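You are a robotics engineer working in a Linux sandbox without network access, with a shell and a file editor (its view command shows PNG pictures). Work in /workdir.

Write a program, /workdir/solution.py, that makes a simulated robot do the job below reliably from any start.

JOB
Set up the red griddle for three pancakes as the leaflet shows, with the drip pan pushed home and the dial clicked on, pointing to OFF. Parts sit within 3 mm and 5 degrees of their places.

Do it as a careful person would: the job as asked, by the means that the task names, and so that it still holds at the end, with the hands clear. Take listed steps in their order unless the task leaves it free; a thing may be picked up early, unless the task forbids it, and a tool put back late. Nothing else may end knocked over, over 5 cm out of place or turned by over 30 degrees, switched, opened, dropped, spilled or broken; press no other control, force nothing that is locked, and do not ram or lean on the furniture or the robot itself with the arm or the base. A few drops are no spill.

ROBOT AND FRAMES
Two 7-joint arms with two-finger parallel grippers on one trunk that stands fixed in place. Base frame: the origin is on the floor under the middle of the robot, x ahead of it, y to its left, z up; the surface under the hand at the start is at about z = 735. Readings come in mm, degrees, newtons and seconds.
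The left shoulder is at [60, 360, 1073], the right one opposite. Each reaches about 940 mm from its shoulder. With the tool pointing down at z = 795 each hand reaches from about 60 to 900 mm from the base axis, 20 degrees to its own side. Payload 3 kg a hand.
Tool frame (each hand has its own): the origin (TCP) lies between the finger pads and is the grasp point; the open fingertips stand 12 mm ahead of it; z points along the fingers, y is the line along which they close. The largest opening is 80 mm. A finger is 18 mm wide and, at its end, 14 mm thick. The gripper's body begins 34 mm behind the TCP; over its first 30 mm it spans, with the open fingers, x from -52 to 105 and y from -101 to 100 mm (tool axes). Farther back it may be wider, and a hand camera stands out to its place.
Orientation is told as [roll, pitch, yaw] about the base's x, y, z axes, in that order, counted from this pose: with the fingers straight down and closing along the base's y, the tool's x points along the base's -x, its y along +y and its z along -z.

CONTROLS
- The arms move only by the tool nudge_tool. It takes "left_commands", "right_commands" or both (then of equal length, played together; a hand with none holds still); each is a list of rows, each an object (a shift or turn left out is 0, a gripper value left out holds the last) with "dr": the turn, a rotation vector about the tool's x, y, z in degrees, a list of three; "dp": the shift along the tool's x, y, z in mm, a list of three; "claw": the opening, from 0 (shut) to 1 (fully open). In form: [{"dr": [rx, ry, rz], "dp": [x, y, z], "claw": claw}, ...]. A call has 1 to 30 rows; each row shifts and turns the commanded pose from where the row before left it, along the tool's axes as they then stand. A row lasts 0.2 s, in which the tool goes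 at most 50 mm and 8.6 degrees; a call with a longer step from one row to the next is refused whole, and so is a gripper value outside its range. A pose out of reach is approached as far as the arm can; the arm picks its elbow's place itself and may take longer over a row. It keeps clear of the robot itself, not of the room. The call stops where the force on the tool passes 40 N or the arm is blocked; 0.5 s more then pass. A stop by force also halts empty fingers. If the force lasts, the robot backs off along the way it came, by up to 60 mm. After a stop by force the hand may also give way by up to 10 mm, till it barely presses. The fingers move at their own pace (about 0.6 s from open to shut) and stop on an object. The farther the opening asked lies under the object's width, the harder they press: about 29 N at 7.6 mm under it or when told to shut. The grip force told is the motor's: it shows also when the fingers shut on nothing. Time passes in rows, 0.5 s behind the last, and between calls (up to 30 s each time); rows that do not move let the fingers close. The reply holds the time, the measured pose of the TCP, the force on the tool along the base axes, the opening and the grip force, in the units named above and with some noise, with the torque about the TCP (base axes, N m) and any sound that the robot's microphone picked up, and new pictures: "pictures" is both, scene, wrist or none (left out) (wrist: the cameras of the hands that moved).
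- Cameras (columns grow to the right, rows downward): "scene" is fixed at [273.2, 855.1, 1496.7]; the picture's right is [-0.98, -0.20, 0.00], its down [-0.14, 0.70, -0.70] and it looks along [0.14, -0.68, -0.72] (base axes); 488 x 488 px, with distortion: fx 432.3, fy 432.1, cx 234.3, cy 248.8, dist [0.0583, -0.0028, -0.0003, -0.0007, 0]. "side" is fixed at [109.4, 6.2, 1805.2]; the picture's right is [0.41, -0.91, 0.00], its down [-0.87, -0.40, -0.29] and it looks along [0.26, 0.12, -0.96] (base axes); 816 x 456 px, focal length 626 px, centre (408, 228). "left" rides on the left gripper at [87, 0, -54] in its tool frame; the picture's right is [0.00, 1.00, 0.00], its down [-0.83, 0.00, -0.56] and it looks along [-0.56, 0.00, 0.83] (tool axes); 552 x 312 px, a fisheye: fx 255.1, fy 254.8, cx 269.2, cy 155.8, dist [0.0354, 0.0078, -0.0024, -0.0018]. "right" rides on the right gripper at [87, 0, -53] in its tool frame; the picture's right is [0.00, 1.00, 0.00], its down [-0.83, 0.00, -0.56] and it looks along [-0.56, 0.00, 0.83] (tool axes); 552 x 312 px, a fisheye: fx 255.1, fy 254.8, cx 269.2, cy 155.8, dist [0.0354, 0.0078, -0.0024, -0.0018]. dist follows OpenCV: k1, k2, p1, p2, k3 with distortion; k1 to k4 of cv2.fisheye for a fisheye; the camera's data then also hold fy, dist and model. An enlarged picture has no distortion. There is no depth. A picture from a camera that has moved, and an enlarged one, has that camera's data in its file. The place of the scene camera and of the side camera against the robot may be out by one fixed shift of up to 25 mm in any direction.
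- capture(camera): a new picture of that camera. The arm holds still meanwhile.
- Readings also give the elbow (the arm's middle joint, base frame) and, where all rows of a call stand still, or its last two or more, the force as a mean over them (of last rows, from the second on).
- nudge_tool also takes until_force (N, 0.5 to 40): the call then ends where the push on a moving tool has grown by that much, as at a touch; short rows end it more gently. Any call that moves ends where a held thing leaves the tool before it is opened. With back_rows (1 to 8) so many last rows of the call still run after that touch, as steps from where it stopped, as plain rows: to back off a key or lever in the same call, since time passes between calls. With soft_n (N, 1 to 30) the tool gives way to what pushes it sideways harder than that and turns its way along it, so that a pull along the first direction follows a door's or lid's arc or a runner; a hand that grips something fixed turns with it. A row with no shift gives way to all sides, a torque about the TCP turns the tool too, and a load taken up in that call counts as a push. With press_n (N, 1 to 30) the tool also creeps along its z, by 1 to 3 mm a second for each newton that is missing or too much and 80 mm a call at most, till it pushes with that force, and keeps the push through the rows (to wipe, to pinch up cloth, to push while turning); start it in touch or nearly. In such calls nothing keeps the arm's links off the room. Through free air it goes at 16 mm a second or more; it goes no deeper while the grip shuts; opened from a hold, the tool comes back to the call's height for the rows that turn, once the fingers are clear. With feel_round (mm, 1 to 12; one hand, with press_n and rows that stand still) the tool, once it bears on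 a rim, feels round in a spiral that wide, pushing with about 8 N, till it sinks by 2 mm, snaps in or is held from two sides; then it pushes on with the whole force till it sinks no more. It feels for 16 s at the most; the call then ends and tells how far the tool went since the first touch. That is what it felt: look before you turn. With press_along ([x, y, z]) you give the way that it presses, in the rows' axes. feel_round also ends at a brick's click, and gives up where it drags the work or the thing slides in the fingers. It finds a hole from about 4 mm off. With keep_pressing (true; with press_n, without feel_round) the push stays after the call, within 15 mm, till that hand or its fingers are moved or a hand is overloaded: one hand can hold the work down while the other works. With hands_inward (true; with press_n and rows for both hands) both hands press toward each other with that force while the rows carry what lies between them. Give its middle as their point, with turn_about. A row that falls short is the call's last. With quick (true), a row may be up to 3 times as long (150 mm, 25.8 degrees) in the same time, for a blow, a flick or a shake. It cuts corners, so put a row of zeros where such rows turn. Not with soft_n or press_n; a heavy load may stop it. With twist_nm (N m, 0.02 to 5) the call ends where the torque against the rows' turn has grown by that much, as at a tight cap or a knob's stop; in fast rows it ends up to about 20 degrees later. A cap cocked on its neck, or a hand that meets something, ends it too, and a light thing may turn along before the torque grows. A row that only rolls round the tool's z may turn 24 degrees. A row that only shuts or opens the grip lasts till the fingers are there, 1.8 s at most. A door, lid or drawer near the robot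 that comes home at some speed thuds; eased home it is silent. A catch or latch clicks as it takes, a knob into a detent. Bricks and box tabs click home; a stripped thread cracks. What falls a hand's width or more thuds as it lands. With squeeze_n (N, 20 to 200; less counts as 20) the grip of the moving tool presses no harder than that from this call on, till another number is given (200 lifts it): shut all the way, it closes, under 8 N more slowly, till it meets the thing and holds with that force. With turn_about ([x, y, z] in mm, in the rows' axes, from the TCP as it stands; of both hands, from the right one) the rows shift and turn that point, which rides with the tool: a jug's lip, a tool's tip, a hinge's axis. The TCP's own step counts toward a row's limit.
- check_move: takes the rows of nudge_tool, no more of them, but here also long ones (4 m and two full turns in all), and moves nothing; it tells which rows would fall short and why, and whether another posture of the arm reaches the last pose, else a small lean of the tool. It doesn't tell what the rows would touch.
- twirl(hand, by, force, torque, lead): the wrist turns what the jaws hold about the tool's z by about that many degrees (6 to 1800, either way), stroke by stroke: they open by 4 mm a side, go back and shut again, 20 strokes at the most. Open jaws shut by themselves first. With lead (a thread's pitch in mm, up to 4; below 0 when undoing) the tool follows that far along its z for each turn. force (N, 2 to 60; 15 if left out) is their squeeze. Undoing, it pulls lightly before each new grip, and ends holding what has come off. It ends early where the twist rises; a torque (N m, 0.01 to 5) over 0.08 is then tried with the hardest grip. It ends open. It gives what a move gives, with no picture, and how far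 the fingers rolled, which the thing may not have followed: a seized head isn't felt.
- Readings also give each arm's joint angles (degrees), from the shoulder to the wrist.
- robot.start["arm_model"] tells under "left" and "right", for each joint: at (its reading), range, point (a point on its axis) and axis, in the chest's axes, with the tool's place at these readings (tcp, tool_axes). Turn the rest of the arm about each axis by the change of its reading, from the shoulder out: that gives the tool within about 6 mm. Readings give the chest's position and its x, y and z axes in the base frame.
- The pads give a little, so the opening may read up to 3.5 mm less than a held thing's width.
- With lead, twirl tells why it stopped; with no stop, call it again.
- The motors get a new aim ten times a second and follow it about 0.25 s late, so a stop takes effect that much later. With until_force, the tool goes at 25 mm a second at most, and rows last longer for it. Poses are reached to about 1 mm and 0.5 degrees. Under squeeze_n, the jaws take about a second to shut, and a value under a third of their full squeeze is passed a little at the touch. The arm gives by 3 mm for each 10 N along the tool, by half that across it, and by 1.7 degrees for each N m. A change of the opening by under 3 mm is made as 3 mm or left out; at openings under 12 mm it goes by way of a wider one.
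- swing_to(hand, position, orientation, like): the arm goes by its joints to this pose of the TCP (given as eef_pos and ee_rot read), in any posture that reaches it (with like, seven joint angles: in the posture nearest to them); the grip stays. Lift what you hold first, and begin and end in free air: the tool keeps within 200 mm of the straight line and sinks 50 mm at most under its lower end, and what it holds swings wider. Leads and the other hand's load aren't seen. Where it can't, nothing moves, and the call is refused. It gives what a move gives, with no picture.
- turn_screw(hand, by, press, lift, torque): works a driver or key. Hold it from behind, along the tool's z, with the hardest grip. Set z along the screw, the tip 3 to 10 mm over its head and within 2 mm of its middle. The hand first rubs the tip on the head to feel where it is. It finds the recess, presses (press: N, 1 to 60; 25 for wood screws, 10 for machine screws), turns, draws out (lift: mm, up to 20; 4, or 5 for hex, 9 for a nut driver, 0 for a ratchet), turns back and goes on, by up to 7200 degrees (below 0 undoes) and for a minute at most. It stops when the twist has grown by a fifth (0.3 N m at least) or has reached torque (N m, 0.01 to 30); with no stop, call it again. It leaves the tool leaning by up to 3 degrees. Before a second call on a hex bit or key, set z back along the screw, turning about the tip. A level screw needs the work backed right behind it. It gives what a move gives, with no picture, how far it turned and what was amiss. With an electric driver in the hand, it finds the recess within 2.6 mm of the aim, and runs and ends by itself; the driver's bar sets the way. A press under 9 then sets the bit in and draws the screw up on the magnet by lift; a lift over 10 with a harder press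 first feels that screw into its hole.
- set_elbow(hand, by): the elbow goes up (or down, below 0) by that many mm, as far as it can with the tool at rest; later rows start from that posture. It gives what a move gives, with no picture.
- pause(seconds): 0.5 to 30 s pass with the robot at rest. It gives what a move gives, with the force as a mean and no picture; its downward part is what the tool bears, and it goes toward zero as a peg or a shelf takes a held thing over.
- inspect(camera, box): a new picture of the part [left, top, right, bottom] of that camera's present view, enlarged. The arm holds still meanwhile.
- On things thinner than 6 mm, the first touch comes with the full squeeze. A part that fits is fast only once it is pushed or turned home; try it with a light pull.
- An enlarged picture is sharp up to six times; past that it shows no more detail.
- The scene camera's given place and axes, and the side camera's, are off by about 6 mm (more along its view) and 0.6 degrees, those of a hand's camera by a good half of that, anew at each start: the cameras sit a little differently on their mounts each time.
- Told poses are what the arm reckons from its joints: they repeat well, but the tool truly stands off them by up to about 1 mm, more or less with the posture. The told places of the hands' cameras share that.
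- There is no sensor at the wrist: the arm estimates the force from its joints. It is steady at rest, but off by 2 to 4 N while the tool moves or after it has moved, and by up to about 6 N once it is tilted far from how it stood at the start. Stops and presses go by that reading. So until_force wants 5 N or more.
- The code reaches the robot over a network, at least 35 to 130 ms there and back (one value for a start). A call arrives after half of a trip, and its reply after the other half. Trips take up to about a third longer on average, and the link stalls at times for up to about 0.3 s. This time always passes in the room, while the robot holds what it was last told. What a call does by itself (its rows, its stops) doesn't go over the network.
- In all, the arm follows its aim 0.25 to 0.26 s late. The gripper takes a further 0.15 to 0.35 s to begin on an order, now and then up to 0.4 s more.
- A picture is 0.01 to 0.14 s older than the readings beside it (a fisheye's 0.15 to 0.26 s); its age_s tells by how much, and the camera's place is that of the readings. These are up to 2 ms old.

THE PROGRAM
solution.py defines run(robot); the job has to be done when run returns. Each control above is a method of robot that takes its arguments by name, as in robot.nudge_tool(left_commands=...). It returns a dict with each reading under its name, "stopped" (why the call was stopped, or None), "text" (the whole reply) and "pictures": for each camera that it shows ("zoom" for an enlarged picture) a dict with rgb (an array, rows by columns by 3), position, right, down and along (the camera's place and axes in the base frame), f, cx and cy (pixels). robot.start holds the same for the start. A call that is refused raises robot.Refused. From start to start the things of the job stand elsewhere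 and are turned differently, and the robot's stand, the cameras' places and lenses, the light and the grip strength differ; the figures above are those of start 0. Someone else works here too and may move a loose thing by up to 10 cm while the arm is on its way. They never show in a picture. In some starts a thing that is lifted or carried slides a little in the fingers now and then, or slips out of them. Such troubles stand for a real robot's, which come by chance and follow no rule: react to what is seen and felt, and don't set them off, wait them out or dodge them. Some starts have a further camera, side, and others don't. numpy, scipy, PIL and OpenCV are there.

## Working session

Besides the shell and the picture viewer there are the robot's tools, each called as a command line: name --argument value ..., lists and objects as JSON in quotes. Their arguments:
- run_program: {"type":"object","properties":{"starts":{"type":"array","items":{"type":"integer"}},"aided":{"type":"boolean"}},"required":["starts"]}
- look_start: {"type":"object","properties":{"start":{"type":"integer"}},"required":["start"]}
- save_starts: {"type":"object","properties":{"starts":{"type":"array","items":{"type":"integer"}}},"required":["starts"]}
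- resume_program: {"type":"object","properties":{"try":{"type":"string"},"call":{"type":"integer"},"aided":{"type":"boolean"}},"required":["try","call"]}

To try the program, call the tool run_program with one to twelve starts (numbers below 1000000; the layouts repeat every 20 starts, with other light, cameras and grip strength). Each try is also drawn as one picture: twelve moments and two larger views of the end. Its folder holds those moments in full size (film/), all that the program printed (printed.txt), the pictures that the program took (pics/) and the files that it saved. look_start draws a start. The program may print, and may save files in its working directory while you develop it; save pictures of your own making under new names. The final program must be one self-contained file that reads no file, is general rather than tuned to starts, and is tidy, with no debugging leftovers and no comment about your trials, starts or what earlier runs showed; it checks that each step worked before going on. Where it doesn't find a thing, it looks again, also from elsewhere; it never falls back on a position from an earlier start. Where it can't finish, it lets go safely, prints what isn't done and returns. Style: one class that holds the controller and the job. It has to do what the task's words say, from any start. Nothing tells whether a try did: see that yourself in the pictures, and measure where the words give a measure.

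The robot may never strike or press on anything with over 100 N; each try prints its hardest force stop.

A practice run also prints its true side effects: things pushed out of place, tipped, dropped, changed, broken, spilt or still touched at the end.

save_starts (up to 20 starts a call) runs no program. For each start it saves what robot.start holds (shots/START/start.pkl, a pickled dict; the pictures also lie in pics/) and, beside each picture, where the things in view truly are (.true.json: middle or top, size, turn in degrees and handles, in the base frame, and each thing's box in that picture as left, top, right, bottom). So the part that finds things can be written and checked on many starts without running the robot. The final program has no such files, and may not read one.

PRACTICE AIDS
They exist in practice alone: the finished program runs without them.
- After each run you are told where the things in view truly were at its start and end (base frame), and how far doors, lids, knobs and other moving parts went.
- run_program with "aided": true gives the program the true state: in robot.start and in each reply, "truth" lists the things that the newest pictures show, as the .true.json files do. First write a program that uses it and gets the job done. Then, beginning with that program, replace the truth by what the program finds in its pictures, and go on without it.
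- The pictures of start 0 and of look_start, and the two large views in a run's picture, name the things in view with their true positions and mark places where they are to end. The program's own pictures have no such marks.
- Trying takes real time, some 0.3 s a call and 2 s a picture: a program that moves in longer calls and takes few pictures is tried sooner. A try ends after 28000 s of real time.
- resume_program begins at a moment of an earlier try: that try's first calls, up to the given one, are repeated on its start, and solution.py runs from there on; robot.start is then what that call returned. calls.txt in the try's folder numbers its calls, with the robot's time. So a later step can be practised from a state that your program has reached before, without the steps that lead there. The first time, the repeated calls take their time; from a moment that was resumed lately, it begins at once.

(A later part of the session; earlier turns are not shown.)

```bash
cd /workdir && cat src/20_arm.py && sed -n 1,120p src/30_camera.py && cat dev/sub.py && cat dev/t_log.py && cat dev/t_res.py && cat dev/resume.txt
```

```text
class GriddleJob:
    def __init__(self, robot):
        self.robot = robot
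        self.reading = dict(robot.start)
        self.stopped = None
        self.heard = ""
        self.rng = np.random.default_rng(0)
        self.griddle = None
        self.things = []
        self.ghosts = []
        self.barred = []
        self.vain_searches = 0
        self.working = HANDS[0]
        self.bracing = None
        self.held = {hand: None for hand in HANDS}
        self.mount = {hand: inverse(self.tool(hand)) @ self.told_camera(robot.start["pictures"][hand])
                      for hand in HANDS}
        self.mount_error = {hand: np.eye(4) for hand in HANDS}
        self.shoulder = {hand: np.add(robot.start["chest position"], robot.start["arm_model"][hand]["point"][0])
                         for hand in HANDS}

    # ------------------------------------------------------------------ arms

    def call(self, control, **arguments):
        reply = getattr(self.robot, control)(**arguments)
        self.reading.update(reply)
        self.heard += " ".join(row for row in reply["text"].splitlines() if row.startswith("heard"))
        return reply

    def tool(self, hand):
        pose = shift(*self.reading[hand + "_eef_pos"])
        pose[:3, :3] = Rotation.from_euler("xyz", self.reading[hand + "_ee_rot"], degrees=True).as_matrix()
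        return pose @ DOWN

    def width(self, hand):
        return self.reading[hand + "_grip_width"]

    def bearing(self, hand, pose):
        offset = pose[:3, 3] - self.shoulder[hand]
        return np.degrees(np.arctan2(offset[1], offset[0]))

    def wrist_yaw(self, hand, pose):
        """The tool's yaw, counted through the range of the last joint rather than across its gap."""
        middle = self.bearing(hand, pose) - 45 * SIDE[hand]
        return middle + wrap(heading(pose @ DOWN) - middle)

    def strain(self, hand, pose):
        """0 for a pose that the arm takes with its elbow up and room to spare, 1 or more at its limits."""
        flange = pose[:3, 3] - 207 * pose[:3, 2] - self.shoulder[hand]
        across = flange - (flange @ pose[:3, 2]) * pose[:3, 2]
        wrist = flange - 88 * across / length(across)
        twist = abs(self.wrist_yaw(hand, pose) - self.bearing(hand, pose) + 45 * SIDE[hand])
        return max(0.0, (length(wrist) - 640) / 70, (340 - length(wrist[:2])) / 110, (twist - 125) / 35)

    def path(self, hand, start, goal, step, sweep=8.0):
        """Poses along a straight line, with lean and yaw changing evenly, at most step mm and sweep degrees apart."""
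        yaws = [self.wrist_yaw(hand, pose) for pose in (start, goal)]
        leans = [rotvec(pose @ DOWN @ turn(z=-yaw)) for pose, yaw in zip((start, goal), yaws)]
        way = goal[:3, 3] - start[:3, 3]
        count = int(max(length(way) / step, (abs(yaws[1] - yaws[0]) + length(leans[1] - leans[0])) / sweep)) + 1
        return [shift(*(start[:3, 3] + t * way)) @ turn(*(leans[0] + t * (leans[1] - leans[0])))
                @ turn(z=yaws[0] + t * (yaws[1] - yaws[0])) @ DOWN for t in np.arange(1, count + 1) / count]

    def trace(self, hand, stops, step, sweep=8.0):
        return stops[:1] + [pose for a, b in zip(stops, stops[1:]) for pose in self.path(hand, a, b, step, sweep)]

    def rows(self, hand, stops, step, sweep=8.0):
        poses = self.trace(hand, stops, step, sweep)
        steps = [inverse(a) @ b for a, b in zip(poses, poses[1:])]
        return [{"dp": s[:3, 3].tolist(), "dr": rotvec(s).tolist()} for s in steps]

    def crossing(self, hand, start, goal, level):
        """The stops of a way at a level from over one pose to over another, bent away from the shoulder if need be."""
        poses = self.trace(hand, [raised(start, level), raised(goal, level)], 30)
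        spokes = np.array([pose[:2, 3] - self.shoulder[hand][:2] for pose in poses])
        radii = length(spokes)
        nearest = radii.argmin()
        lack = min(radii[0], radii[-1], 450) - radii[nearest]
        bend = [shift(*spokes[nearest] * lack / radii[nearest]) @ poses[nearest]] if lack > 10 else []
        return [poses[0], *bend, poses[-1]]

    def nudge(self, hand, rows, **options):
        for first in range(0, len(rows), 30):
            self.stopped = self.call("nudge_tool", **{hand + "_commands": rows[first:first + 30]}, **options)["stopped"]
            if self.stopped:
                break
        if part := self.held[hand]:
            part.pose = self.tool(hand) @ part.in_hand
            part.lost |= "left the tool" in (self.stopped or "")

    def miss(self, hand, goal):
        return length((self.tool(hand) - goal)[:3, 3]), angle_between(self.tool(hand), goal)

    def reached(self, hand, goal):
        distance, angle = self.miss(hand, goal)
        return not self.stopped and distance < 8 and angle < 3

    def move(self, hand, *goals, step=45.0, rest=0, **options):
        """Goes through the goals on straight lines, and rests for so many rows."""
        self.nudge(hand, self.rows(hand, [self.tool(hand), *goals], step) + [{} for _ in range(rest)], **options)

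    def set_opening(self, hand, opening):
        self.nudge(hand, [{"claw": opening / OPENING}, {}, {}])

    def can_follow(self, hand, *legs):
        """Whether the arm, from its present posture, could cross to each list of poses in turn and go through it."""
        stops = [self.tool(hand)]
        for leg in legs:
            stops += self.crossing(hand, stops[-1], leg[0], leg[0][2, 3]) + leg[1:]
        try:
            reply = self.robot.check_move(**{hand + "_commands": self.rows(hand, stops, 600, 70)})
        except self.robot.Refused:
            return False
        return "every row is in reach" in reply["text"]

    def swing(self, hand, pose):
        """Takes the empty hand high over a pose, with the arm in a posture like the one that it began in.
        It sweeps wide, so it is done only from high up."""
        self.move(hand, raised(self.tool(hand), TABLE + 330))
        if self.tool(hand)[2, 3] < TABLE + 260:
            return False
        pose = raised(pose, TABLE + 330) @ DOWN
        angles = Rotation.from_matrix(pose[:3, :3]).as_euler("xyz", degrees=True)
        try:
            self.call("swing_to", hand=hand, position=pose[:3, 3].tolist(), orientation=angles.tolist(),
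                      like=self.robot.start[hand + "_joint angles"])
        except self.robot.Refused:
            return False
        return True

    def twisted(self, hand):
        return abs(self.reading[hand + "_joint angles"][2]) > 70

    def park(self, hand):
        """Takes the empty hand up and out of the other's way."""
        home = shift(540, 700 * SIDE[hand], TABLE + 330) @ DOWN
        if self.miss(hand, home)[0] > 20:
            self.move(hand, *self.crossing(hand, self.tool(hand), home, TABLE + 300))
        if self.miss(hand, home)[0] > 20 or self.twisted(hand):
            self.swing(hand, home)

    def use(self, hand):
        self.working = hand
        self.park(other(hand))

    # ------------------------------------------------------------------ pictures

    @staticmethod
    def told_camera(picture):
        pose = shift(*picture["position"])
        pose[:3, :3] = Rotation.from_matrix(np.c_[picture["right"], picture["down"], picture["along"]]).as_matrix()
        return pose

    def camera(self, view):
        return view.told @ self.mount_error[view.hand]

    def project(self, view, points):
        """Pixels of base-frame points, and the mm that one pixel spans at each."""
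        local = carry(inverse(self.camera(view)), points)
        scale = np.maximum(local[..., 2], 1.0) / view.f
        return local[..., :2] / scale[..., None] + view.centre, scale

    def picture(self, hand, target=None, size=None):
        """An enlarged picture, about size mm wide, of a point; without one, of all that fits."""
        lens = self.robot.start["pictures"][hand]
        rows, columns = lens["rgb"].shape[:2]
        half, centre = rows // 2 - 1, np.array([lens["cx"], lens["cy"]])
        if target is not None:
            local = carry(inverse(self.tool(hand) @ self.mount[hand]), target)
            off_axis = np.arctan2(length(local[:2]), local[2])
            centre = centre + lens["f"] * off_axis * local[:2] / max(length(local[:2]), 1e-6)
            half = int(np.clip(lens["f"] * np.arctan(size / 2 / length(local)), columns / 12, half))
        u, v = np.clip(centre, half, [columns - 1 - half, rows - 1 - half]).astype(int).tolist()
        zoom = self.call("inspect", camera=hand, box=[u - half, v - half, u + half, v + half])["pictures"]["zoom"]
        return SimpleNamespace(hand=hand, tool=self.tool(hand), width=self.width(hand), told=self.told_camera(zoom),
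                               f=zoom["f"], centre=np.array([zoom["cx"], zoom["cy"]]), rgb=zoom["rgb"], cache={})

    def viewpoint(self, hand, target, distance, yaw, slant):
        """The tool pose from which the camera sees the target along its axis, slant off the vertical."""
        mount = self.mount[hand]
        pitch = np.degrees(np.arccos(mount[2, 2])) - slant
        pose = turn(z=yaw) @ turn(y=pitch) @ DOWN
        return shift(*(target - carry(pose @ mount, (0, 0, distance)))) @ pose

    @staticmethod
    def slopes(view, blur):
        """The colour gradients of a picture at one blur, and the size of those that are only grain."""
        if blur not in view.cache:
            image = cv2.GaussianBlur(np.sqrt(view.rgb.astype(np.float32) / 255), (0, 0), blur)
            dx, dy = (cv2.Sobel(image, cv2.CV_32F, k, 1 - k, scale=blur / 8) for k in (1, 0))
            grain = np.percentile(np.sqrt((dx[::4, ::4] ** 2 + dy[::4, ::4] ** 2).sum(2)), 30)
            view.cache[blur] = dx, dy, 2 * float(grain) + 0.002
        return view.cache[blur]

    def directions(self, view, spread):
        """Per pixel, the doubled angle of the edges within spread pixels, as a vector as long as it is certain."""
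        if ("directions", spread) not in view.cache:
            dx, dy, grain = self.slopes(view, 1.0)
            xx, yy, xy = (dx * dx).sum(2), (dy * dy).sum(2), (dx * dy).sum(2)
            field = np.dstack([xx - yy, 2 * xy, xx + yy]) / np.sqrt(xx + yy + grain ** 2)[..., None]
            field = cv2.GaussianBlur(field, (0, 0), spread)
            view.cache["directions", spread] = field[..., :2] / (field[..., 2:] + grain)
        return view.cache["directions", spread]

    @staticmethod
    def sample(image, pixels):
        flat = pixels.reshape(-1, 2).astype(np.float32)
        padded = np.resize(flat, (len(flat) // 1024 + 1, 1024, 2))
        values = cv2.remap(image, padded, None, cv2.INTER_LINEAR, borderMode=cv2.BORDER_REPLICATE)
        return values.reshape(-1, *image.shape[2:])[:len(flat)].reshape(*pixels.shape[:-1], *image.shape[2:])

    def in_sight(self, view, points, others=()):
        """Which points are in the picture and hidden neither by the fingers nor by other things."""
        pixels, _ = self.project(view, points)
        seen = ((pixels > 4) & (pixels < len(view.rgb) - 5)).all(1)
        eye = self.camera(view)[:3, 3]
        solids = [(view.tool, gripper(view.width)[5:] + [[-1], [1]], ())]
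        solids += [(item.pose, SHAPES[item.kind].boxes, SHAPES[item.kind].tubes) for item in others]
        for pose, boxes, tubes in solids:
            back = inverse(pose)
            seen[seen] = ~crosses(carry(back, points[seen]), carry(back, eye), boxes, tubes)
        return seen

    @staticmethod
    def outline(kind, eye):
        """The rows of a shape's edges that an eye in its frame can see."""
        model = SHAPES[kind]
        rows = [model.edges]
        for radius, low, high, darker in model.outlines:
            if length(eye[:2]) > 1.3 * radius:
                for s in (-1, 1):
                    angle = np.arctan2(eye[1], eye[0]) + s * np.arccos(radius / length(eye[:2]))
                    out = np.array([np.cos(angle), np.sin(angle), 0])
                    foot = radius * out
                    rows.append(line(foot + low * UP, foot + high * UP, darker * out, step=(high - low) / 9))
        rows = np.vstack(rows + [side for solid in model.blocks for side in silhouette(*solid, eye)])
        rows = rows[((eye - rows[:, :3]) * rows[:, 10:]).sum(1) >= 0]
        return rows[~crosses(rows[:, :3], eye, model.boxes, model.tubes)]

    def edges(self, view, kind, pose, others=()):
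        rows = self.outline(kind, carry(inverse(pose), self.camera(view)[:3, 3]))
        return rows[self.in_sight(view, carry(pose, rows[:, :3]), others)]

    def normals(self, view, points, tangents):
        pixels, scale = self.project(view, points)
        along = self.project(view, points + 0.1 * tangents)[0] - pixels
        along /= length(along)[..., None] + 1e-12
        return pixels, np.stack([-along[..., 1], along[..., 0]], -1), scale

    # ------------------------------------------------------------------ fitting

    def match(self, view, rows, pose, reach):
        """For each row of edges, the nearby edge in the picture: its pixel, the normal and its strength (0 to 1)."""
        points = carry(pose, rows[:, :3])
        pixels, normal, scale = self.normals(view, points, rows[:, 3:6] @ pose[:3, :3].T)
        darker = self.project(view, points + 0.1 * rows[:, 6:9] @ pose[:3, :3].T)[0] - pixels
        sign = np.where(length(rows[:, 6:9]) > 0, -np.sign((darker * normal).sum(1)), 0)[:, None]
        span = max(2.0, reach / np.median(scale))
        blur = 1.0 if span < 12 else 2.0
        dx, dy, grain = self.slopes(view, blur)
        offsets = np.linspace(-span, span, int(np.clip(4 * span / blur, 12, 80)) // 2 * 2 + 1)
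        across = pixels[:, None] + offsets[:, None] * normal[:, None]
        tangent = np.c_[normal[:, 1], -normal[:, 0]]
        spots = across + np.array([-2.0, 0, 2.0])[:, None, None, None] * blur * tangent[:, None]
        gx, gy = self.sample(dx, spots).mean(0), self.sample(dy, spots).mean(0)
def sub(p,*pairs):
    p='/workdir/'+p; s=open(p).read()
    for a,b in zip(pairs[::2],pairs[1::2]):
        assert s.count(a)==1,(p,a,s.count(a)); s=s.replace(a,b)
    open(p,'w').write(s)
import pickle,time,traceback,functools
np.set_printoptions(precision=1,suppress=True,linewidth=220)
CAP=[620]; LOG=open('log.txt','w'); VIEWS=[]
def log(*a): print(*a,file=LOG,flush=True)
def desc(p): return f"({p[0,3]:.1f},{p[1,3]:.1f},{p[2,3]:.1f}) y{heading(p):.1f} t{rotvec(p@turn(z=-heading(p)))[:2]}"
def instrument(j):
    st={'calls':0,'rec':[],'step':None}; j.st=st
    def wrapm(name,after=None,before=None):
        f=getattr(j,name)
        def g(*a,**k):
            b=before(*a,**k) if before else None
            r=f(*a,**k)
            if after: after(r,b,*a,**k)
            return r
        setattr(j,name,g)
    def rel(p): return desc(inverse(j.griddle.pose)@p) if j.griddle else desc(p)
    def arm(h): r=j.reading; return f"w{j.width(h)} F{np.array(r[h+'_contact_force'])} J{np.round(r[h+'_joint angles']).astype(int).tolist()}"
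    def merits(): m=' '.join(f'{x:.2f}' for x in st['rec']); st['rec']=[]; return '['+m+']'
    def on_call(r,b,c,**k):
        st['calls']+=1
        if st['calls']==CAP[0]: raise RuntimeError('call cap')
        h=[l for l in r['text'].splitlines() if l.startswith('heard')]
        if 'left the tool' in str(r.get('stopped')):
            for hh in HANDS:
                if j.held[hh]: log('   SLIP',j.held[hh].kind,'part at',rel(j.tool(hh)@j.held[hh].in_hand))
        s=str(r.get('stopped'))
        if 'changed by as much' in s: s='TOUCH'
        if 'soft_n' in k: log('     soft',np.array(r['right_contact_force']),np.array(r['left_contact_force']),[np.array(j.offset(SimpleNamespace(kind='pan',pose=j.tool(hh)@j.held[hh].in_hand),SLOT)) for hh in HANDS if j.held[hh]])
        if r.get('stopped') or h: log(f"   ! call {st['calls']} t{r.get('t')} {c} {s[:130]} {h or ''}")
    wrapm('call',on_call)
    cm=j.robot.check_move
    def check_move(**k):
        st['calls']+=1
        try: r=cm(**k)
        except Exception as e: log('   ! check refused',str(e)[:200]); raise
        if 'every row' not in r['text']: log('   ! check',len(list(k.values())[0]),'rows:',r['text'][:190])
        return r
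    class R:
        def __getattr__(self,k,robot=j.robot): return check_move if k=='check_move' else getattr(robot,k)
    j.robot=R()
    def on_pic(v,b,*a,**k):
        v.n=len(VIEWS); VIEWS.append(SimpleNamespace(**dict(vars(v),cache={},things=[(t.kind,t.pose.copy(),t.place) for t in j.things],held=j.held[v.hand] and j.held[v.hand].kind,me=j.mount_error[v.hand].copy(),call=st['calls'],truth=j.reading.get('truth'))))
    wrapm('picture',on_pic)
    wrapm('recognise',lambda r,b,*a,**k: st['rec'].append(r[1]))
    wrapm('solve_mount',lambda r,b,h,*a: log('mount',h,r is not None and desc(r),j.mount_error[h][:3,3],rotvec(j.mount_error[h])))
    def on_detect(r,b,V,*a,**k):
        st['rec']=[]; log(f'  detect v{V[0].n}-{V[-1].n} {time.process_time()-b[1]:.0f}s:',[(t.kind,rel(t.pose)) for t in j.things[b[0]:]],'missing',{k:j.missing(k) for k in KIT if j.missing(k)})
    wrapm('detect',on_detect,lambda *a,**k: (len(j.things),time.process_time()))
    def on_adv(k,p):
        st['cpu']=time.process_time()
        if st['step'] is not p: st['step']=p; log(f"== {k} {p[0,3]:.0f} call {st['calls']} t{j.reading['t']}")
    wrapm('advance',before=on_adv)
    def gi(p):
        m=SHAPES[p.part.kind]; a=[g is p.grip for g in m.grips]
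        return a.index(True) if any(a) else 'T%d'%[g is p.grip for g in m.turning].index(True)
    wrapm('can_do',lambda r,b,p: r or log('  cannot do'),lambda p: log(f"  plan call {st['calls']} {time.process_time()-st.get('cpu',0):.0f}s {p.hand} cost {p.cost:.1f} at {rel(p.part.pose)} grip {gi(p)} yaw {j.wrist_yaw(p.hand,p.part.pose@p.spin@p.grip.pose):.0f} lean {lean(p.part.pose@p.spin@p.grip.pose@DOWN):.0f} spot {p.spot is not None and rel(p.spot)}"))
    wrapm('approach',lambda r,b,p: r or log('  approach -> False'))
    wrapm('seize',lambda r,b,h,*a: log('  seize ->',r,arm(h)))
    wrapm('confirm',lambda r,b,p,v,*a: log('   confirm',f'v{v[0].n}',r,merits(),'d',desc(inverse(b)@p.pose),f'z{p.pose[2,3]-TABLE:.1f} lean {lean(p.pose):.1f}',p.kind if len(v)>1 else ''),lambda p,*a: p.pose.copy())
    wrapm('measure_held',lambda r,b,h,v: log('   held',f'v{v.n}',r,merits(),'d',desc(inverse(b)@j.held[h].in_hand)),lambda h,v: j.held[h].in_hand.copy())
    wrapm('measure_griddle',lambda r,b,v: log('   base',f'v{v[0].n}',r,merits(),'d',desc(inverse(b)@j.griddle.pose),f'z{j.griddle.pose[2,3]-TABLE:.1f}'),lambda *a: j.griddle.pose.copy())
    wrapm('play',lambda r,b,*a: log('   play',merits(),r[:2,3]))
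    def off(p,pl): return f'off {np.array(j.offset(p,pl))}'
    for n in ('push_in','slide_in'): wrapm(n,lambda r,b,h,pl: log('  push ->',r,off(j.held[h],pl),arm(h),f"yaw {j.wrist_yaw(h,j.tool(h)):.0f} strain {j.strain(h,j.tool(h)):.2f}"))
    wrapm('deliver',lambda r,b,p: p.place is not None and log('  check ->',j.is_home(p.part,p.place),off(p.part,p.place)))
    wrapm('line_up',lambda r,b,h,p: r is None and log('  line_up -> None',arm(h)))
    wrapm('travel',lambda r,b,h,g,*a: r or log('   ! travel',h,'miss',np.round(j.miss(h,g),1),arm(h),f'strain {j.strain(h,g):.2f}'))
    wrapm('brace',lambda r,b,h: log('  brace',r,h,rel(j.tool(h)@shift(z=12)@DOWN),arm(h)))
    wrapm('swing',lambda r,b,h,p: log('  >> swing',h,r,b,'->',arm(h)),lambda h,p: arm(h))
    wrapm('review',lambda r,b: log('  review left',[k for k,_ in j.steps_left()][:3]))
    for n in ('look_for','put_aside','review'): wrapm(n,before=lambda *a,n=n: log('  >>',n,'call',st['calls']))
    wrapm('search_table',before=lambda: any(map(j.missing,KIT)) and log('  >> search_table call',st['calls']))
    w=j.work
    def work():
        try: w()
        except Exception: log(traceback.format_exc()); raise
    j.work=work
def finish(j):
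    log('end',j.reading['t'],desc(j.griddle.pose),f'cpu {time.process_time():.0f}'); pickle.dump(VIEWS,open('views.pkl','wb'))
def run(robot):
    j=GriddleJob(robot); instrument(j)
    try: j.run()
    except Exception: log(traceback.format_exc()); print('CRASH')
    finish(j)
import glob
def rebuild(robot,run,view):
    V=pickle.load(open(glob.glob(f'/workdir/runs/{run}*/views.pkl')[0],'rb')); s=int(run.split('start')[1])
    s0=pickle.load(open(f'/workdir/shots/{s%20}/start.pkl','rb'))
    j=GriddleJob(SimpleNamespace(start=s0)); now=dict(robot.start)
    class R:
        start=s0
        def __getattr__(self,k): return getattr(robot,k)
    j.robot=R(); j.reading.update(now)
    for v in V[:view+1]: j.mount_error[v.hand]=v.me
    j.things=[thing(*t) for t in V[view].things]; j.griddle=j.things[0]
    for t in j.things[1:]:
        if t.place is not None: t.place=min((p for k,p in STEPS if k==t.kind),key=lambda p:length((p-t.place)[:3,3])); t.pushed=True
    instrument(j); return j
def at_call(robot):
    """Rebuilds the job from the first logged view after the resumed call; /workdir/dev/resume.txt lists run names by start."""
    for line in open('/workdir/dev/resume.txt').read().split('\n'):
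        if line.strip():
            run,view=line.split(); return rebuild(robot,run,int(view))
def truth(j,name): return [(t['centre'],t['yaw'],t['tilt']) for t in j.reading.get('truth') or [] if name in t['name']]
def run(robot):
    try: experiment(robot)
    except Exception: log(traceback.format_exc()); print('CRASH')
    pickle.dump(VIEWS,open('views.pkl','wb'))
027_start54 85
```

```bash
cd /workdir && cat src/00_head.py | sed -n 1,291p
```

```text
"""Sets up the red pancake griddle in the order of its leaflet.

Parts are found by fitting edge models to enlarged hand-camera pictures. Each one is looked at again
before it is gripped, measured in the fingers next to its place, set down by feel and checked afterwards.
A part that is moved or slips out is searched for again, and stood up if it has fallen over.
Lengths are mm, angles degrees, poses 4 x 4 matrices in the base frame. A part's own frame has its
origin under its middle, z up, and y toward the back of the griddle once it is in place.
"""
from operator import itemgetter
from types import SimpleNamespace

import cv2
import numpy as np
from scipy.optimize import least_squares
from scipy.spatial.transform import Rotation
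from scipy.stats import theilslopes

HANDS = ("left", "right")
SIDE = {"left": 1, "right": -1}
DOWN = np.diag([-1.0, 1.0, -1.0, 1.0])
UP = np.array([0.0, 0.0, 1.0])
OPENING = 80.0
TABLE = 735.0
BOARD = 8.0                         # thickness of the prep boards
CELL, LAYER, PAD = 3.0, 6.0, 50     # width and height of an edge map's cells, and its margin in cells
PAIRS = [(0, 0), (1, 1), (2, 2), (0, 1), (0, 2), (1, 2)]
LEVEL = (5, 5, 0.3, 0.02, 0.02, 3)  # doubt in the pose of a thing that stands on the table
NEVER = 1000.0                      # cost of what can't be done
SURE = 0.62                         # merit from which a fitted shape counts as seen
UPSET = 22.0                        # lean from which a part counts as fallen over


def other(hand):
    return HANDS[1 - HANDS.index(hand)]


def shift(x=0.0, y=0.0, z=0.0):
    pose = np.eye(4)
    pose[:3, 3] = x, y, z
    return pose


def turn(x=0.0, y=0.0, z=0.0):
    pose = np.eye(4)
    pose[:3, :3] = cv2.Rodrigues(np.radians(np.array([x, y, z], float)))[0]
    return pose


def carry(pose, points):
    return np.asarray(points, float) @ pose[:3, :3].T + pose[:3, 3]


def inverse(pose):
    back = np.eye(4)
    back[:3, :3] = pose[:3, :3].T
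    back[:3, 3] = -pose[:3, :3].T @ pose[:3, 3]
    return back


def rotvec(pose):
    return Rotation.from_matrix(pose[:3, :3]).as_rotvec(degrees=True)


def length(vector):
    return np.linalg.norm(vector, axis=-1)


def wrap(angle):
    return (angle + 180.0) % 360.0 - 180.0


def heading(pose):
    """The turn about the vertical that is left when the pose's lean is taken out."""
    return np.degrees(np.arctan2(pose[1, 0] - pose[0, 1], pose[0, 0] + pose[1, 1]))


def lean(pose):
    return np.degrees(np.arccos(np.clip(pose[2, 2], -1, 1)))


def displaced(pose, step, pivot):
    """The pose shifted by step[:3] and turned by step[3:] about a point, all in base axes."""
    return shift(*(pivot + step[:3])) @ turn(*step[3:6]) @ shift(*-pivot) @ pose


def levelled(pose):
    return shift(*pose[:3, 3]) @ turn(z=heading(pose))


def raised(pose, level):
    return shift(z=max(0.0, level - pose[2, 3])) @ pose


def angle_between(a, b):
    return np.degrees(np.arccos(np.clip(((a[:3, :3] * b[:3, :3]).sum() - 1) / 2, -1, 1)))


# An edge is a list of rows: point, tangent, way to the darker side (zero if unknown), 1 for a thin dark line,
# and the side from which it has to be seen (zero for any).
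def line(a, b, darker=(0, 0, 0), thin=0, facing=(0, 0, 0), step=5.0):
    a, b = np.array(a, float), np.array(b, float)
    count = max(3, int(length(b - a) / step))
    points = a + (np.arange(count)[:, None] + 0.5) / count * (b - a)
    return np.c_[points, np.tile([*(b - a) / length(b - a), *darker, thin, *facing], (count, 1))]


def circle(radius, z, darker=0, facing=0, x=0.0, y=0.0, count=48):
    """darker and facing are -1 for the inside and 1 for the outside."""
    angle = (np.arange(count) + 0.5) * 2 * np.pi / count
    out = np.c_[np.cos(angle), np.sin(angle), np.zeros(count)]
    return np.c_[out * radius + [x, y, z], np.cross(UP, out), out * darker, np.zeros(count), out * facing]


def underside(rows):
    return np.c_[rows[:, :10], np.tile(-UP, (len(rows), 1))]


def frame(half_x, half_y, z, darker=0, facing=0, y=0.0, corner=5.0, step=5.0):
    """The four sides of a level rectangle, without its corners."""
    sides = []
    for out in np.array([(0, -1, 0), (0, 1, 0), (-1, 0, 0), (1, 0, 0)]):
        middle = out * (half_x, half_y, 0) + (0, y, z)
        along = np.cross(UP, out) * (half_x - corner, half_y - corner, 0)
        sides.append(line(middle - along, middle + along, out * darker, facing=out * facing, step=step))
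    return np.vstack(sides)


def silhouette(low, high, darker, eye):
    """The edges that a box shows against what is behind it; darker is 1 if the box is the darker."""
    middle, half = np.add(high, low) / 2, np.subtract(high, low) / 2
    sides = []
    for along in np.eye(3)[half > 3]:
        a, b = np.roll(along, 1), np.roll(along, 2)
        for p, q in ((a, b), (a, -b), (-a, b), (-a, -b)):
            point, reach = middle + (p + q) * half, along * (half - 2)
            if ((eye - point) @ p > 0) != ((eye - point) @ q > 0):
                sides.append(line(point - reach, point + reach, -darker * (p + q), step=3))
    return sides


def block(low, high, step=6.0):
    """Points on the faces of a box."""
    axes = [np.linspace(a, b, int((b - a) / step) + 2) for a, b in zip(low, high)]
    points = np.stack(np.meshgrid(*axes), -1).reshape(-1, 3)
    return points[((points == low) | (points == high)).any(1)]


def lathe(*profile):
    """Points on a round surface through the pairs of radius and height."""
    levels = [np.linspace(a, b, int(length(np.subtract(b, a)) / 6) + 2) for a, b in zip(profile, profile[1:])]
    return np.vstack([circle(radius, z, count=int(radius * 1.2) + 1)[:, :3] for radius, z in np.vstack(levels)])


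def grip(at, opening, width, slant=0.0, cost=0.0, shut=0.0, back=0.0):
    """A way to hold a part. The fingers close along the y of the pose at, with the camera at its -x; slant leans the
    hand to that side. They go from opening toward shut and should stop at width."""
    pose = at @ turn(y=-slant) @ DOWN @ shift(z=-back)
    return SimpleNamespace(pose=pose, opening=opening, width=width, cost=cost, shut=shut)


def all_round(at, opening, width, shut=0.0):
    """Grips with the fingertips from every side of the line along which they close, for a part that has fallen over."""
    return [grip(at, opening, width, slant, shut=shut, back=5) for slant in range(0, 360, 10)]


def shape(edges, cloud, pivot, boxes=(), tubes=(), outlines=(), blocks=(), dark=(), mark=None, typical=0.8, yaw_step=0,
          tilts=(), grips=(), turning=(), slack=(1.2, 1.2, 1.2, 2, 2, 2), keyed=False, reversible=False):
    """The model of a kind of thing.

    edges, cloud     what it is recognised by, and points on its surface
    pivot            the height about which fitting turns it
    boxes, tubes     (low, high) and (radius, low, high, closed): solids that hide what is behind them
    outlines, blocks (radius, low, high, darker) and (low, high, darker): solids whose edges depend on the view
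    dark, mark       points that look nearly black, and the edges to spot it by
    typical          the share of its edges that a picture shows
    yaw_step         how finely its turn is searched; 0 if its edges are round
    tilts            the ways it may lie after a fall
    grips, turning   the ways to hold it when it stands, and when it has fallen over
    slack            how far it may settle in the fingers
    keyed            it has to face one way
    reversible       it is the same upside down
    """
    cloud = np.vstack(cloud)
    low, high = cloud.min(0), cloud.max(0)
    spins = [turn(z=spin) for spin in range(0, 360, 360 if yaw_step else 15)]
    flipped = [shift(z=high[2]) @ turn(x=180) @ spin for spin in spins if reversible]
    return SimpleNamespace(
        edges=np.vstack(edges), cloud=cloud, pivot=pivot * UP, boxes=np.reshape(boxes, (-1, 2, 3)).astype(float),
        tubes=tubes, outlines=outlines, blocks=blocks, dark=np.reshape(dark, (-1, 3)), mark=mark, typical=typical,
        yaw_step=yaw_step, tilts=tilts, grips=grips, slack=np.array(slack), keyed=keyed,
        turning=[way for way in turning if gap(way.pose, gripper(way.opening), cloud) > 1],
        spins=spins[:1] if keyed else spins, symmetries=spins + flipped,
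        bounds=np.array([[low, high]]), centre=(low + high) / 2, size=length(high - low))


def thing(kind, pose, place=None):
    """place is its pose in the griddle's frame once it belongs there; pushed tells that a hand has put it in."""
    return SimpleNamespace(kind=kind, pose=pose, place=place, pushed=False, in_hand=None, grip=None, lost=False)


def plan_of(cost, part, hand=None, grip=None, spin=None, place=None, spot=None):
    """The part, seen as turned by spin, is gripped and taken to a place on the griddle or a spot on the table."""
    return SimpleNamespace(cost=cost, part=part, hand=hand, grip=grip, spin=spin, place=place, spot=spot)


def centre(item):
    return carry(item.pose, SHAPES[item.kind].centre)


def surface(item):
    return carry(item.pose, SHAPES[item.kind].cloud)


def on_table(item):
    return surface(item)[:, 2].min() < TABLE + BOARD + 7


def alike(a, b):
    """Whether two sightings of one kind of part are about the same."""
    return (length(centre(a) - centre(b)) < 20
            and any(angle_between(a.pose @ spin, b.pose) < 40 for spin in SHAPES[a.kind].symmetries))


def standing(kind, pose):
    """The pose moved so that the part's middle is over the origin and its lowest point at height 0."""
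    model = SHAPES[kind]
    return shift(*-carry(pose, model.centre)[:2], -carry(pose, model.cloud)[:, 2].min()) @ pose


def hover(part, way, room):
    """The pose of a grip, raised till the fingertips are so far over the part's top."""
    pose = part.pose @ way.pose
    return shift(z=surface(part)[:, 2].max() + room - lowest(pose, gripper(way.opening)[5:]).min()) @ pose


def landing(kind, in_hand, opening):
    """The most upright pose in which a part that is held like this can stand with the hand clear of the table."""
    hanging = DOWN @ in_hand
    axis = np.cross(hanging[:3, 2], UP)
    for angle in np.linspace(lean(hanging), 0, int(lean(hanging) / 4) + 2):
        pose = standing(kind, turn(*axis * angle / (length(axis) + 1e-9)) @ hanging)
        heights = lowest(pose @ inverse(in_hand), gripper(opening))
        if heights[:5].min() > BOARD + 4 and heights.min() > 1:
            break
    return pose


def gripper(width):
    """The hand as boxes in its tool frame: the body, the box on its back, the camera, the wrist and two fingers."""
    boxes = [[(-26, -101, -100), (26, 101, -34)], [(-52, -21, -82), (-25, 21, -47)], [(25, -8, -90), (75, 8, -58)],
             [(72, -22, -76), (106, 22, -38)], [(-46, -46, -260), (46, 46, -100)]]
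    finger = [(12, 15, 27, -36, -26), (11, 14, 26, -26, -16), (10, 8, 20, -16, -7), (9, 0, 14, -7, 12)]
    for half, inner, outer, low, high in finger:
        for s in (-1, 1):
            ys = sorted((s * (width / 2 + inner), s * (width / 2 + outer)))
            boxes.append([(-half, ys[0], low), (half, ys[1], high)])
    return np.array(boxes, float)


def gap(pose, boxes, cloud):
    """The least distance between boxes at a pose and points, up to 30 mm."""
    local = carry(inverse(pose), cloud)
    local = local[((local > boxes[:, 0].min(0) - 30) & (local < boxes[:, 1].max(0) + 30)).all(1)]
    outside = np.maximum(boxes[:, :1] - local, local - boxes[:, 1:])
    return (length(np.maximum(outside, 0)) + np.minimum(outside.max(2), 0)).min(initial=30.0)


def lowest(pose, boxes):
    return (boxes * pose[2, :3]).min(1).sum(1) + pose[2, 3]


def crosses(start, end, boxes, tubes=()):
    """Which of the rays from the points start to the point end pass through a box or a tube's wall."""
    way = end - start
    way = np.where(abs(way) < 1e-9, 1e-9, way)
    limits = (boxes[:, :, None] - start) / way
    enter, leave = limits.min(1).max(2), limits.max(1).min(2)
    hit = ((enter < leave) & (leave > 0) & (enter < 1)).any(0)
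    a, b, c = (way[:, :2] ** 2).sum(1), (way[:, :2] * start[:, :2]).sum(1), (start[:, :2] ** 2).sum(1)
    for radius, low, high, closed in tubes:
        root = b * b - a * (c - radius ** 2)
        near, far = ((-b + s * np.sqrt(np.maximum(root, 0))) / a for s in (-1, 1))
        first, last = np.sort([(low - start[:, 2]) / way[:, 2], (high - start[:, 2]) / way[:, 2]], axis=0)
        first = np.maximum(first, 0)
        if closed:
            hit |= (root > 0) & (np.maximum(near, first) < np.minimum(far, last))
        else:
            hit |= (root > 0) & (((near > first) & (near < last)) | ((far > first) & (far < last)))
    return hit
```

```bash
cd /workdir && cat src/50_plan.py && sed -n 120,249p src/30_camera.py
```

```text
    # ------------------------------------------------------------------ planning

    def besides(self, part):
        return [item for item in self.things if item is not part]

    def clouds(self, part=None, near=None):
        """The surfaces of all things but one, or of those that a hand at the pose near could meet."""
        clouds = [surface(item) for item in self.besides(part)]
        return [cloud for cloud in clouds if near is None or length(cloud[:, :2] - near[:2, 3]).min() < 260]

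    def clearance(self, hand, pose, clouds):
        """The least gap, up to 30 mm, that the hand at a pose and what it holds leave to the things and the boards."""
        part = self.held[hand]
        solids = [(pose, gripper(self.width(hand) if part else OPENING))]
        if part:
            solids.append((pose @ part.in_hand, SHAPES[part.kind].bounds))
        cloud = np.vstack([np.zeros((1, 3)), *clouds])
        return min(min(gap(at, boxes, cloud), lowest(at, boxes).min() - TABLE - BOARD) for at, boxes in solids)

    def travel(self, hand, goal, opening=None):
        """Goes up, across and down to a pose, no higher than it takes to clear all; tells whether it got there."""
        start, part = self.tool(hand), self.held[hand]
        stops = [start, goal]
        if length((goal - start)[:2, 3]) > 15 or angle_between(start, goal) > 10:
            clouds, low = self.clouds(part), min(start[2, 3], goal[2, 3], TABLE + 380)
            for level in np.arange(low if part else max(low, TABLE + 200), TABLE + 390, 10):
                stops = self.crossing(hand, start, goal, level) + [goal]
                poses = self.trace(hand, stops[:-1], 20)
                if all(self.clearance(hand, pose, clouds) >= (14 if part else 25) for pose in poses):
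                    break
        rise, rest = self.rows(hand, [start, stops[0]], 20 if part else 45), self.rows(hand, stops, 30 if part else 45)
        if opening is not None:
            rest[0]["claw"] = opening / OPENING
        self.nudge(hand, rise + rest + [{}, {}])
        return self.reached(hand, goal)

    def awkwardness(self, hand, pose, opening, clouds):
        """The cost of a pose of the hand, NEVER or more if it can't be taken. It comes from the arm's strain, tight
        gaps, a turned arm, reaching into the table's far corners, where other work stands, and having failed there."""
        strain = self.strain(hand, pose)
        if strain > 1.5:
            return NEVER * strain
        boxes = gripper(opening)
        gaps = np.array([gap(pose, boxes, cloud) for cloud in clouds] + [lowest(pose, boxes[:5]).min() - TABLE - BOARD])
        ends = carry(inverse(self.griddle.pose) @ pose, [(0, -100, -34), (0, 100, -34), (105, 0, -38), (0, 0, -260)])
        overreach = ((abs(ends[:, 0]) + ends[:, 1] - 560) * (ends[:, 2] < 230)).max()
        failures = sum(max(0.0, 1 - angle_between(at, pose) / 35) for who, at in self.barred
                       if who == hand and length((at - pose)[:3, 3]) < 50)
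        tight = (np.maximum(14 - gaps, 0) ** 2).sum() / 50 + NEVER * (gaps.min() < 1)
        turned = abs(self.wrist_yaw(hand, pose)) / 300 + abs(self.bearing(hand, pose)) / 150
        return 5 * strain ** 2 + 8 * (strain > 1) + tight + turned + max(0.0, overreach) / 40 + 15 * failures

    def holds(self, part, pose):
        """The costs of holding a part at a pose, by hand, grip and spin."""
        model, clouds = SHAPES[part.kind], self.clouds(part, pose)
        return np.array([[[self.awkwardness(hand, pose @ spin @ way.pose, way.opening, clouds) + way.cost / 2
                           for spin in model.spins] for way in model.grips] for hand in HANDS])

    def route(self, kind, place):
        """The poses through which a part goes to a place."""
        return [self.griddle.pose @ shift(*stop) @ place for stop in (*WAYS[kind].route, (0, 0, 0))]

    def free_spots(self, part, origin, rest=None):
        """Poses in which a part could be set down, at a spot or where it came from; upright, or tilted as rest."""
        cloud, model = np.vstack(self.clouds(part)), SHAPES[part.kind]
        bases = [self.griddle.pose @ shift(*spot) for spot in SPOTS]
        bases.append(shift(z=TABLE - origin[2, 3]) @ levelled(origin))
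        yaws = range(0, 360, 45 if model.keyed or rest is not None else 360)
        spots = [base @ turn(z=yaw) @ (np.eye(4) if rest is None else rest) for base in bases for yaw in yaws]
        room = [gap(spot, model.bounds, cloud) for spot in spots]
        return [spot for spot, free in zip(spots, room) if free >= min(20, max(room))]

    def plan(self, part, place):
        """The cheapest hand and grip that take a part to its place, or else to a spot from which it can get there."""
        model, route = SHAPES[part.kind], self.route(part.kind, place)
        if lean(part.pose) > UPSET:
            return self.plan_turn(part)
        pick, put = self.holds(part, part.pose), np.max([self.holds(part, pose) for pose in route], 0)
        put[HANDS.index("left")] += 25 * WAYS[part.kind].braced
        put += 40 * any(item.place is None and gap(route[-1], model.bounds, surface(item)) < 2
                        for item in self.besides(part))
        options = [(put, 0.0, None)]
        if (pick.min(2) + put.min(2)).min() > pick.min() + put.min() + 3 and not self.engaged(part, place):
            for spot in self.free_spots(part, part.pose):
                between = self.holds(part, spot)
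                options.append((between, (between.min(2) + put.min(2)).min() + 3, spot))
        costs = pick.min(2) + np.array([end.min(2) + extra for end, extra, _ in options])
        option, hand, way = np.unravel_index(costs.argmin(), costs.shape)
        if costs.min() >= NEVER and not self.engaged(part, place):
            return self.plan_turn(part)
        end, _, spot = options[option]
        spun = model.spins[end[hand, way].argmin()]
        return plan_of(costs.min(), part, HANDS[hand], model.grips[way], model.spins[pick[hand, way].argmin()],
                       *((place @ spun, None) if spot is None else (None, spot @ spun)))

    def plan_turn(self, part):
        """The cheapest hand and slanted grip by which a part that has fallen over is set down more upright."""
        model, plans = SHAPES[part.kind], [plan_of(NEVER, part)]
        clouds, floor = self.clouds(part), surface(part)[:, 2].min()
        for way in model.turning:
            picks = [(spin, part.pose @ spin @ way.pose) for spin in model.symmetries]
            picks = [(spin, pose) for spin, pose in picks if lean(pose @ DOWN) < 65 and abs(pose[2, 1]) < 0.3
                     and lowest(pose, gripper(way.opening)).min() > floor + 1]
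            rest = landing(part.kind, inverse(way.pose), way.opening)
            if not picks or lean(rest) > max(UPSET, lean(part.pose) - 30):
                continue
            spots = self.free_spots(part, shift(*centre(part)), rest)
            for hand in HANDS:
                pick = [self.awkwardness(hand, pose, way.opening, clouds) + (lean(pose @ DOWN) / 45) ** 2
                        for _, pose in picks]
                if min(pick) < NEVER:
                    put = [self.awkwardness(hand, spot @ way.pose, way.opening, clouds) for spot in spots]
                    plans.append(plan_of(min(pick) + min(put) + (lean(rest) / 25) ** 2 + 4, part, hand, way,
                                         picks[np.argmin(pick)][0], spot=spots[np.argmin(put)]))
        return min(plans, key=lambda plan: plan.cost)

    def can_do(self, plan):
        """Whether the arm can follow a plan, if need be from a fresh posture. Bars the pose at which it can't."""
        hand, part = plan.hand, plan.part
        ends = [plan.spot] if plan.place is None else self.route(part.kind, plan.place)
        pick, put = ([raised(poses[0] @ plan.grip.pose, TABLE + 200)] + [pose @ plan.grip.pose for pose in poses]
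                     for poses in ([part.pose @ plan.spin], ends))
        self.use(hand)
        if not self.twisted(hand) and self.can_follow(hand, pick, put):
            return True
        self.swing(hand, pick[0])
        if self.can_follow(hand, pick, put):
            return True
        self.barred.append((hand, put[-1] if self.can_follow(hand, pick) else pick[-1]))
        return False
        gx, gy = self.sample(dx, spots).mean(0), self.sample(dy, spots).mean(0)
        over = gx * normal[:, None, :1] + gy * normal[:, None, 1:]
        aslant = gx * tangent[:, None, :1] + gy * tangent[:, None, 1:]
        response = np.maximum(length(over) - 1.5 * length(aslant), 0) * (sign * over.sum(2) >= 0)
        valley = np.gradient(over.mean(2), offsets, axis=1) * 3 * blur
        response = np.where(rows[:, 9:10] > 0, np.maximum(valley, 0), response)
        left, mid, right = response[:, :-2], response[:, 1:-1], response[:, 2:]
        merit = np.sqrt(mid) * ((mid > left) & (mid >= right)) * np.exp(-0.7 * (offsets[1:-1] / span) ** 2)
        index = np.arange(len(rows)), merit.argmax(1)
        fraction = 0.5 * (left - right)[index] / np.minimum((left - 2 * mid + right)[index], -1e-9)
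        found = offsets[1:-1][index[1]] + np.clip(fraction, -1, 1) * (offsets[1] - offsets[0])
        strength = (merit[index] > 0) * mid[index] ** 2 / (mid[index] ** 2 + grain ** 2)
        return pixels + found[:, None] * normal, normal, strength

    def fit(self, kind, pose, views, reach=3.0, doubt=(5, 5, 5, 5, 5, 5), others=(), calibrate=False):
        """Moves a shape onto its edges in the views. doubt says how far the first pose may be off along and about the
        base axes. With calibrate, the camera's mount is fitted too. Returns the pose and the share of edges found."""
        hand = views[0].hand
        stiffness = 1 / np.square([*doubt, 3, 3, 3, 0.4, 0.4, 0.4])
        total = np.zeros(12)
        free = 12 if calibrate else 6
        share = 0.0
        for reach in np.geomspace(reach, 0.7, 5):
            seen = [(view, self.edges(view, kind, pose, others)) for view in views]
            matches = [(view, rows, *self.match(view, rows, pose, reach)) for view, rows in seen if len(rows) > 5]
            if not matches:
                return pose, 0.0
            for _ in range(4):
                pivot = carry(pose, SHAPES[kind].pivot)
                jacobians, errors, weights, hits = [], [], [], []
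                for view, rows, goal, normal, strength in matches:
                    camera = self.camera(view)
                    points = carry(pose, rows[:, :3])
                    local = carry(inverse(camera), points)
                    pixels, scale = self.project(view, points)
                    error = ((pixels - goal) * normal).sum(1) * scale
                    pull = np.c_[normal, -(normal * local[:, :2]).sum(1) / local[:, 2]]
                    in_base = pull @ camera[:3, :3].T
                    jacobians.append(np.c_[in_base, np.radians(np.cross(points - pivot, in_base)),
                                           -pull, -np.radians(np.cross(local, pull))])
                    noise = np.hypot(scale, 0.25)
                    tolerance = np.maximum(0.3 * reach, 0.6 * noise)
                    errors.append(error)
                    weights.append(strength / noise ** 2 / (1 + (error / tolerance) ** 2) ** 2 / 4)
                    hits.append(strength * (abs(error) < 0.4 + noise))
                jacobian, error, weight = np.vstack(jacobians)[:, :free], np.hstack(errors), np.hstack(weights)
                step = -np.linalg.solve(jacobian.T * weight @ jacobian + np.diag(stiffness[:free]),
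                                        jacobian.T @ (weight * error) + (stiffness * total)[:free])
                total[:free] += step
                pose = displaced(pose, step, pivot)
                if calibrate:
                    self.mount_error[hand] = self.mount_error[hand] @ shift(*step[6:9]) @ turn(*step[9:])
                share = float(np.concatenate(hits).mean())
        return pose, share

    def agreement(self, view, rows, poses, blur):
        """For each pose and row, how well the picture's edges within about blur mm run along the row (-1 to 1)."""
        turns = poses[:, :3, :3].transpose(0, 2, 1)
        pixels, normal, scale = self.normals(view, rows[:, :3] @ turns + poses[:, None, :3, 3], rows[:, 3:6] @ turns)
        spread = float(2.0 ** np.clip(np.round(np.log2(blur / np.median(scale))), 0, 4))
        field = self.sample(self.directions(view, spread), pixels)
        u, v = normal[..., 0], normal[..., 1]
        return field[..., 0] * (u ** 2 - v ** 2) + field[..., 1] * 2 * u * v

    def search(self, kind, pose, views, doubt, others=(), rounds=6, count=160):
        """Tries poses at random round the given one, ever closer to the best, and returns that."""
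        doubt = np.array(doubt, float)
        pivot = carry(pose, SHAPES[kind].pivot)
        seen = [(view, self.edges(view, kind, pose, others)) for view in views]
        seen = [(view, rows[::len(rows) // 70 + 1]) for view, rows in seen if len(rows) > 10]
        if not seen:
            return pose
        mean, cover = np.zeros(6), np.diag(doubt ** 2)
        for blur in np.geomspace(max(doubt[0] / 2, 1.0), 0.8, rounds):
            steps = self.rng.multivariate_normal(mean, cover, count, method="cholesky")
            steps[0] = mean
            poses = np.tile(pose, (count, 1, 1))
            turns = Rotation.from_rotvec(steps[:, 3:], degrees=True).as_matrix()
            poses[:, :3, :3] = turns @ pose[:3, :3]
            poses[:, :3, 3] = turns @ (pose[:3, 3] - pivot) + pivot + steps[:, :3]
            scores = np.hstack([self.agreement(view, rows, poses, blur) for view, rows in seen]).mean(1)
            best = np.argsort(0.004 * ((steps / doubt) ** 2).sum(1) - scores)[:count // 10]
            mean, cover = steps[best].mean(0), 1.2 * np.cov(steps[best].T) + 0.15 * cover
        return poses[best[0]]

    def brightness(self, views, part):
        """How bright a part's dark points are, as a share of the light parts of the pictures that show it from its top
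        or its bottom; 0 if none is in sight."""
        points, shares = carry(part.pose, SHAPES[part.kind].dark), []
        for view in views:
            pixels = self.project(view, points[self.in_sight(view, points, [part])])[0]
            eye = carry(inverse(part.pose), self.camera(view)[:3, 3]) - SHAPES[part.kind].centre
            if len(pixels) and abs(eye[2]) > 0.4 * length(eye):
                shares += list(self.sample(view.rgb, pixels).max(1) / np.percentile(view.rgb[::8, ::8].max(2), 85))
        return np.median(shares) if shares else 0.0

    def shade(self, views, points):
        return sum(self.sample(view.rgb, self.project(view, points)[0]).mean(-1) for view in views)

    def pointing(self, pose, views):
        """The pose of the dial turned to the way that the dark strip on its top is seen to run."""
        radii, across = np.arange(0, 8.1, 0.5), np.linspace(-3, 3, 41)
        strip = np.stack(np.meshgrid(across, radii, [18.6]), -1)[:, :, 0]
        turns = [pose @ turn(z=angle) for angle in range(0, 360, 3)]
        pose = turns[self.shade(views, np.array([carry(turned, strip[8:, 20]) for turned in turns])).mean(1).argmin()]
        for _ in range(2):
            shade = self.shade(views, carry(pose, strip))
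            dark = np.maximum((shade.min(1) + np.percentile(shade, 75))[:, None] / 2 - shade, 1e-3)
            pose = pose @ turn(z=-np.degrees(np.arctan(theilslopes(dark @ across / dark.sum(1), radii)[0])))
        return pose

    def recognise(self, kind, guess, views, doubt, others=(), count=160):
        """Searches and fits a shape near a pose. The merit is about 1 if the thing is there, under SURE if not."""
        model = SHAPES[kind]
        rough = self.search(kind, guess, views, doubt, others, count=count)
        pose, share = self.fit(kind, rough, views, 2.0, doubt, others)
        if not model.yaw_step:
            pose = pose @ turn(z=-heading(inverse(guess) @ pose))
        part = thing(kind, self.pointing(pose, views) if kind == "dial" else pose)
        sunk = TABLE - surface(part)[:, 2].min()
        pale = self.brightness(views, part) if len(model.dark) else 0.0
        merit = share / model.typical - 0.05 * max(0.0, sunk - 3) - 2 * max(0.0, pale - 0.7)
        return (part.pose if lean(pose) < UPSET else pose), merit

    def recognise_resting(self, kind, guess, views, doubt, others=(), count=160):
        """As recognise, for a part that is more likely to stand level than to lean a little."""
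        pose, merit = self.recognise(kind, guess, views, doubt, others, count)
        level = [self.recognise(kind, levelled(start), views, (1.5, 1.5, 1, 0.2, 0.2, 1), others)
                 for start in (pose, guess) if lean(start) < 7 and merit > 0.4]
        return max([(pose, merit)] + level, key=lambda found: found[1] + 0.1 * (lean(found[0]) < 1))
```

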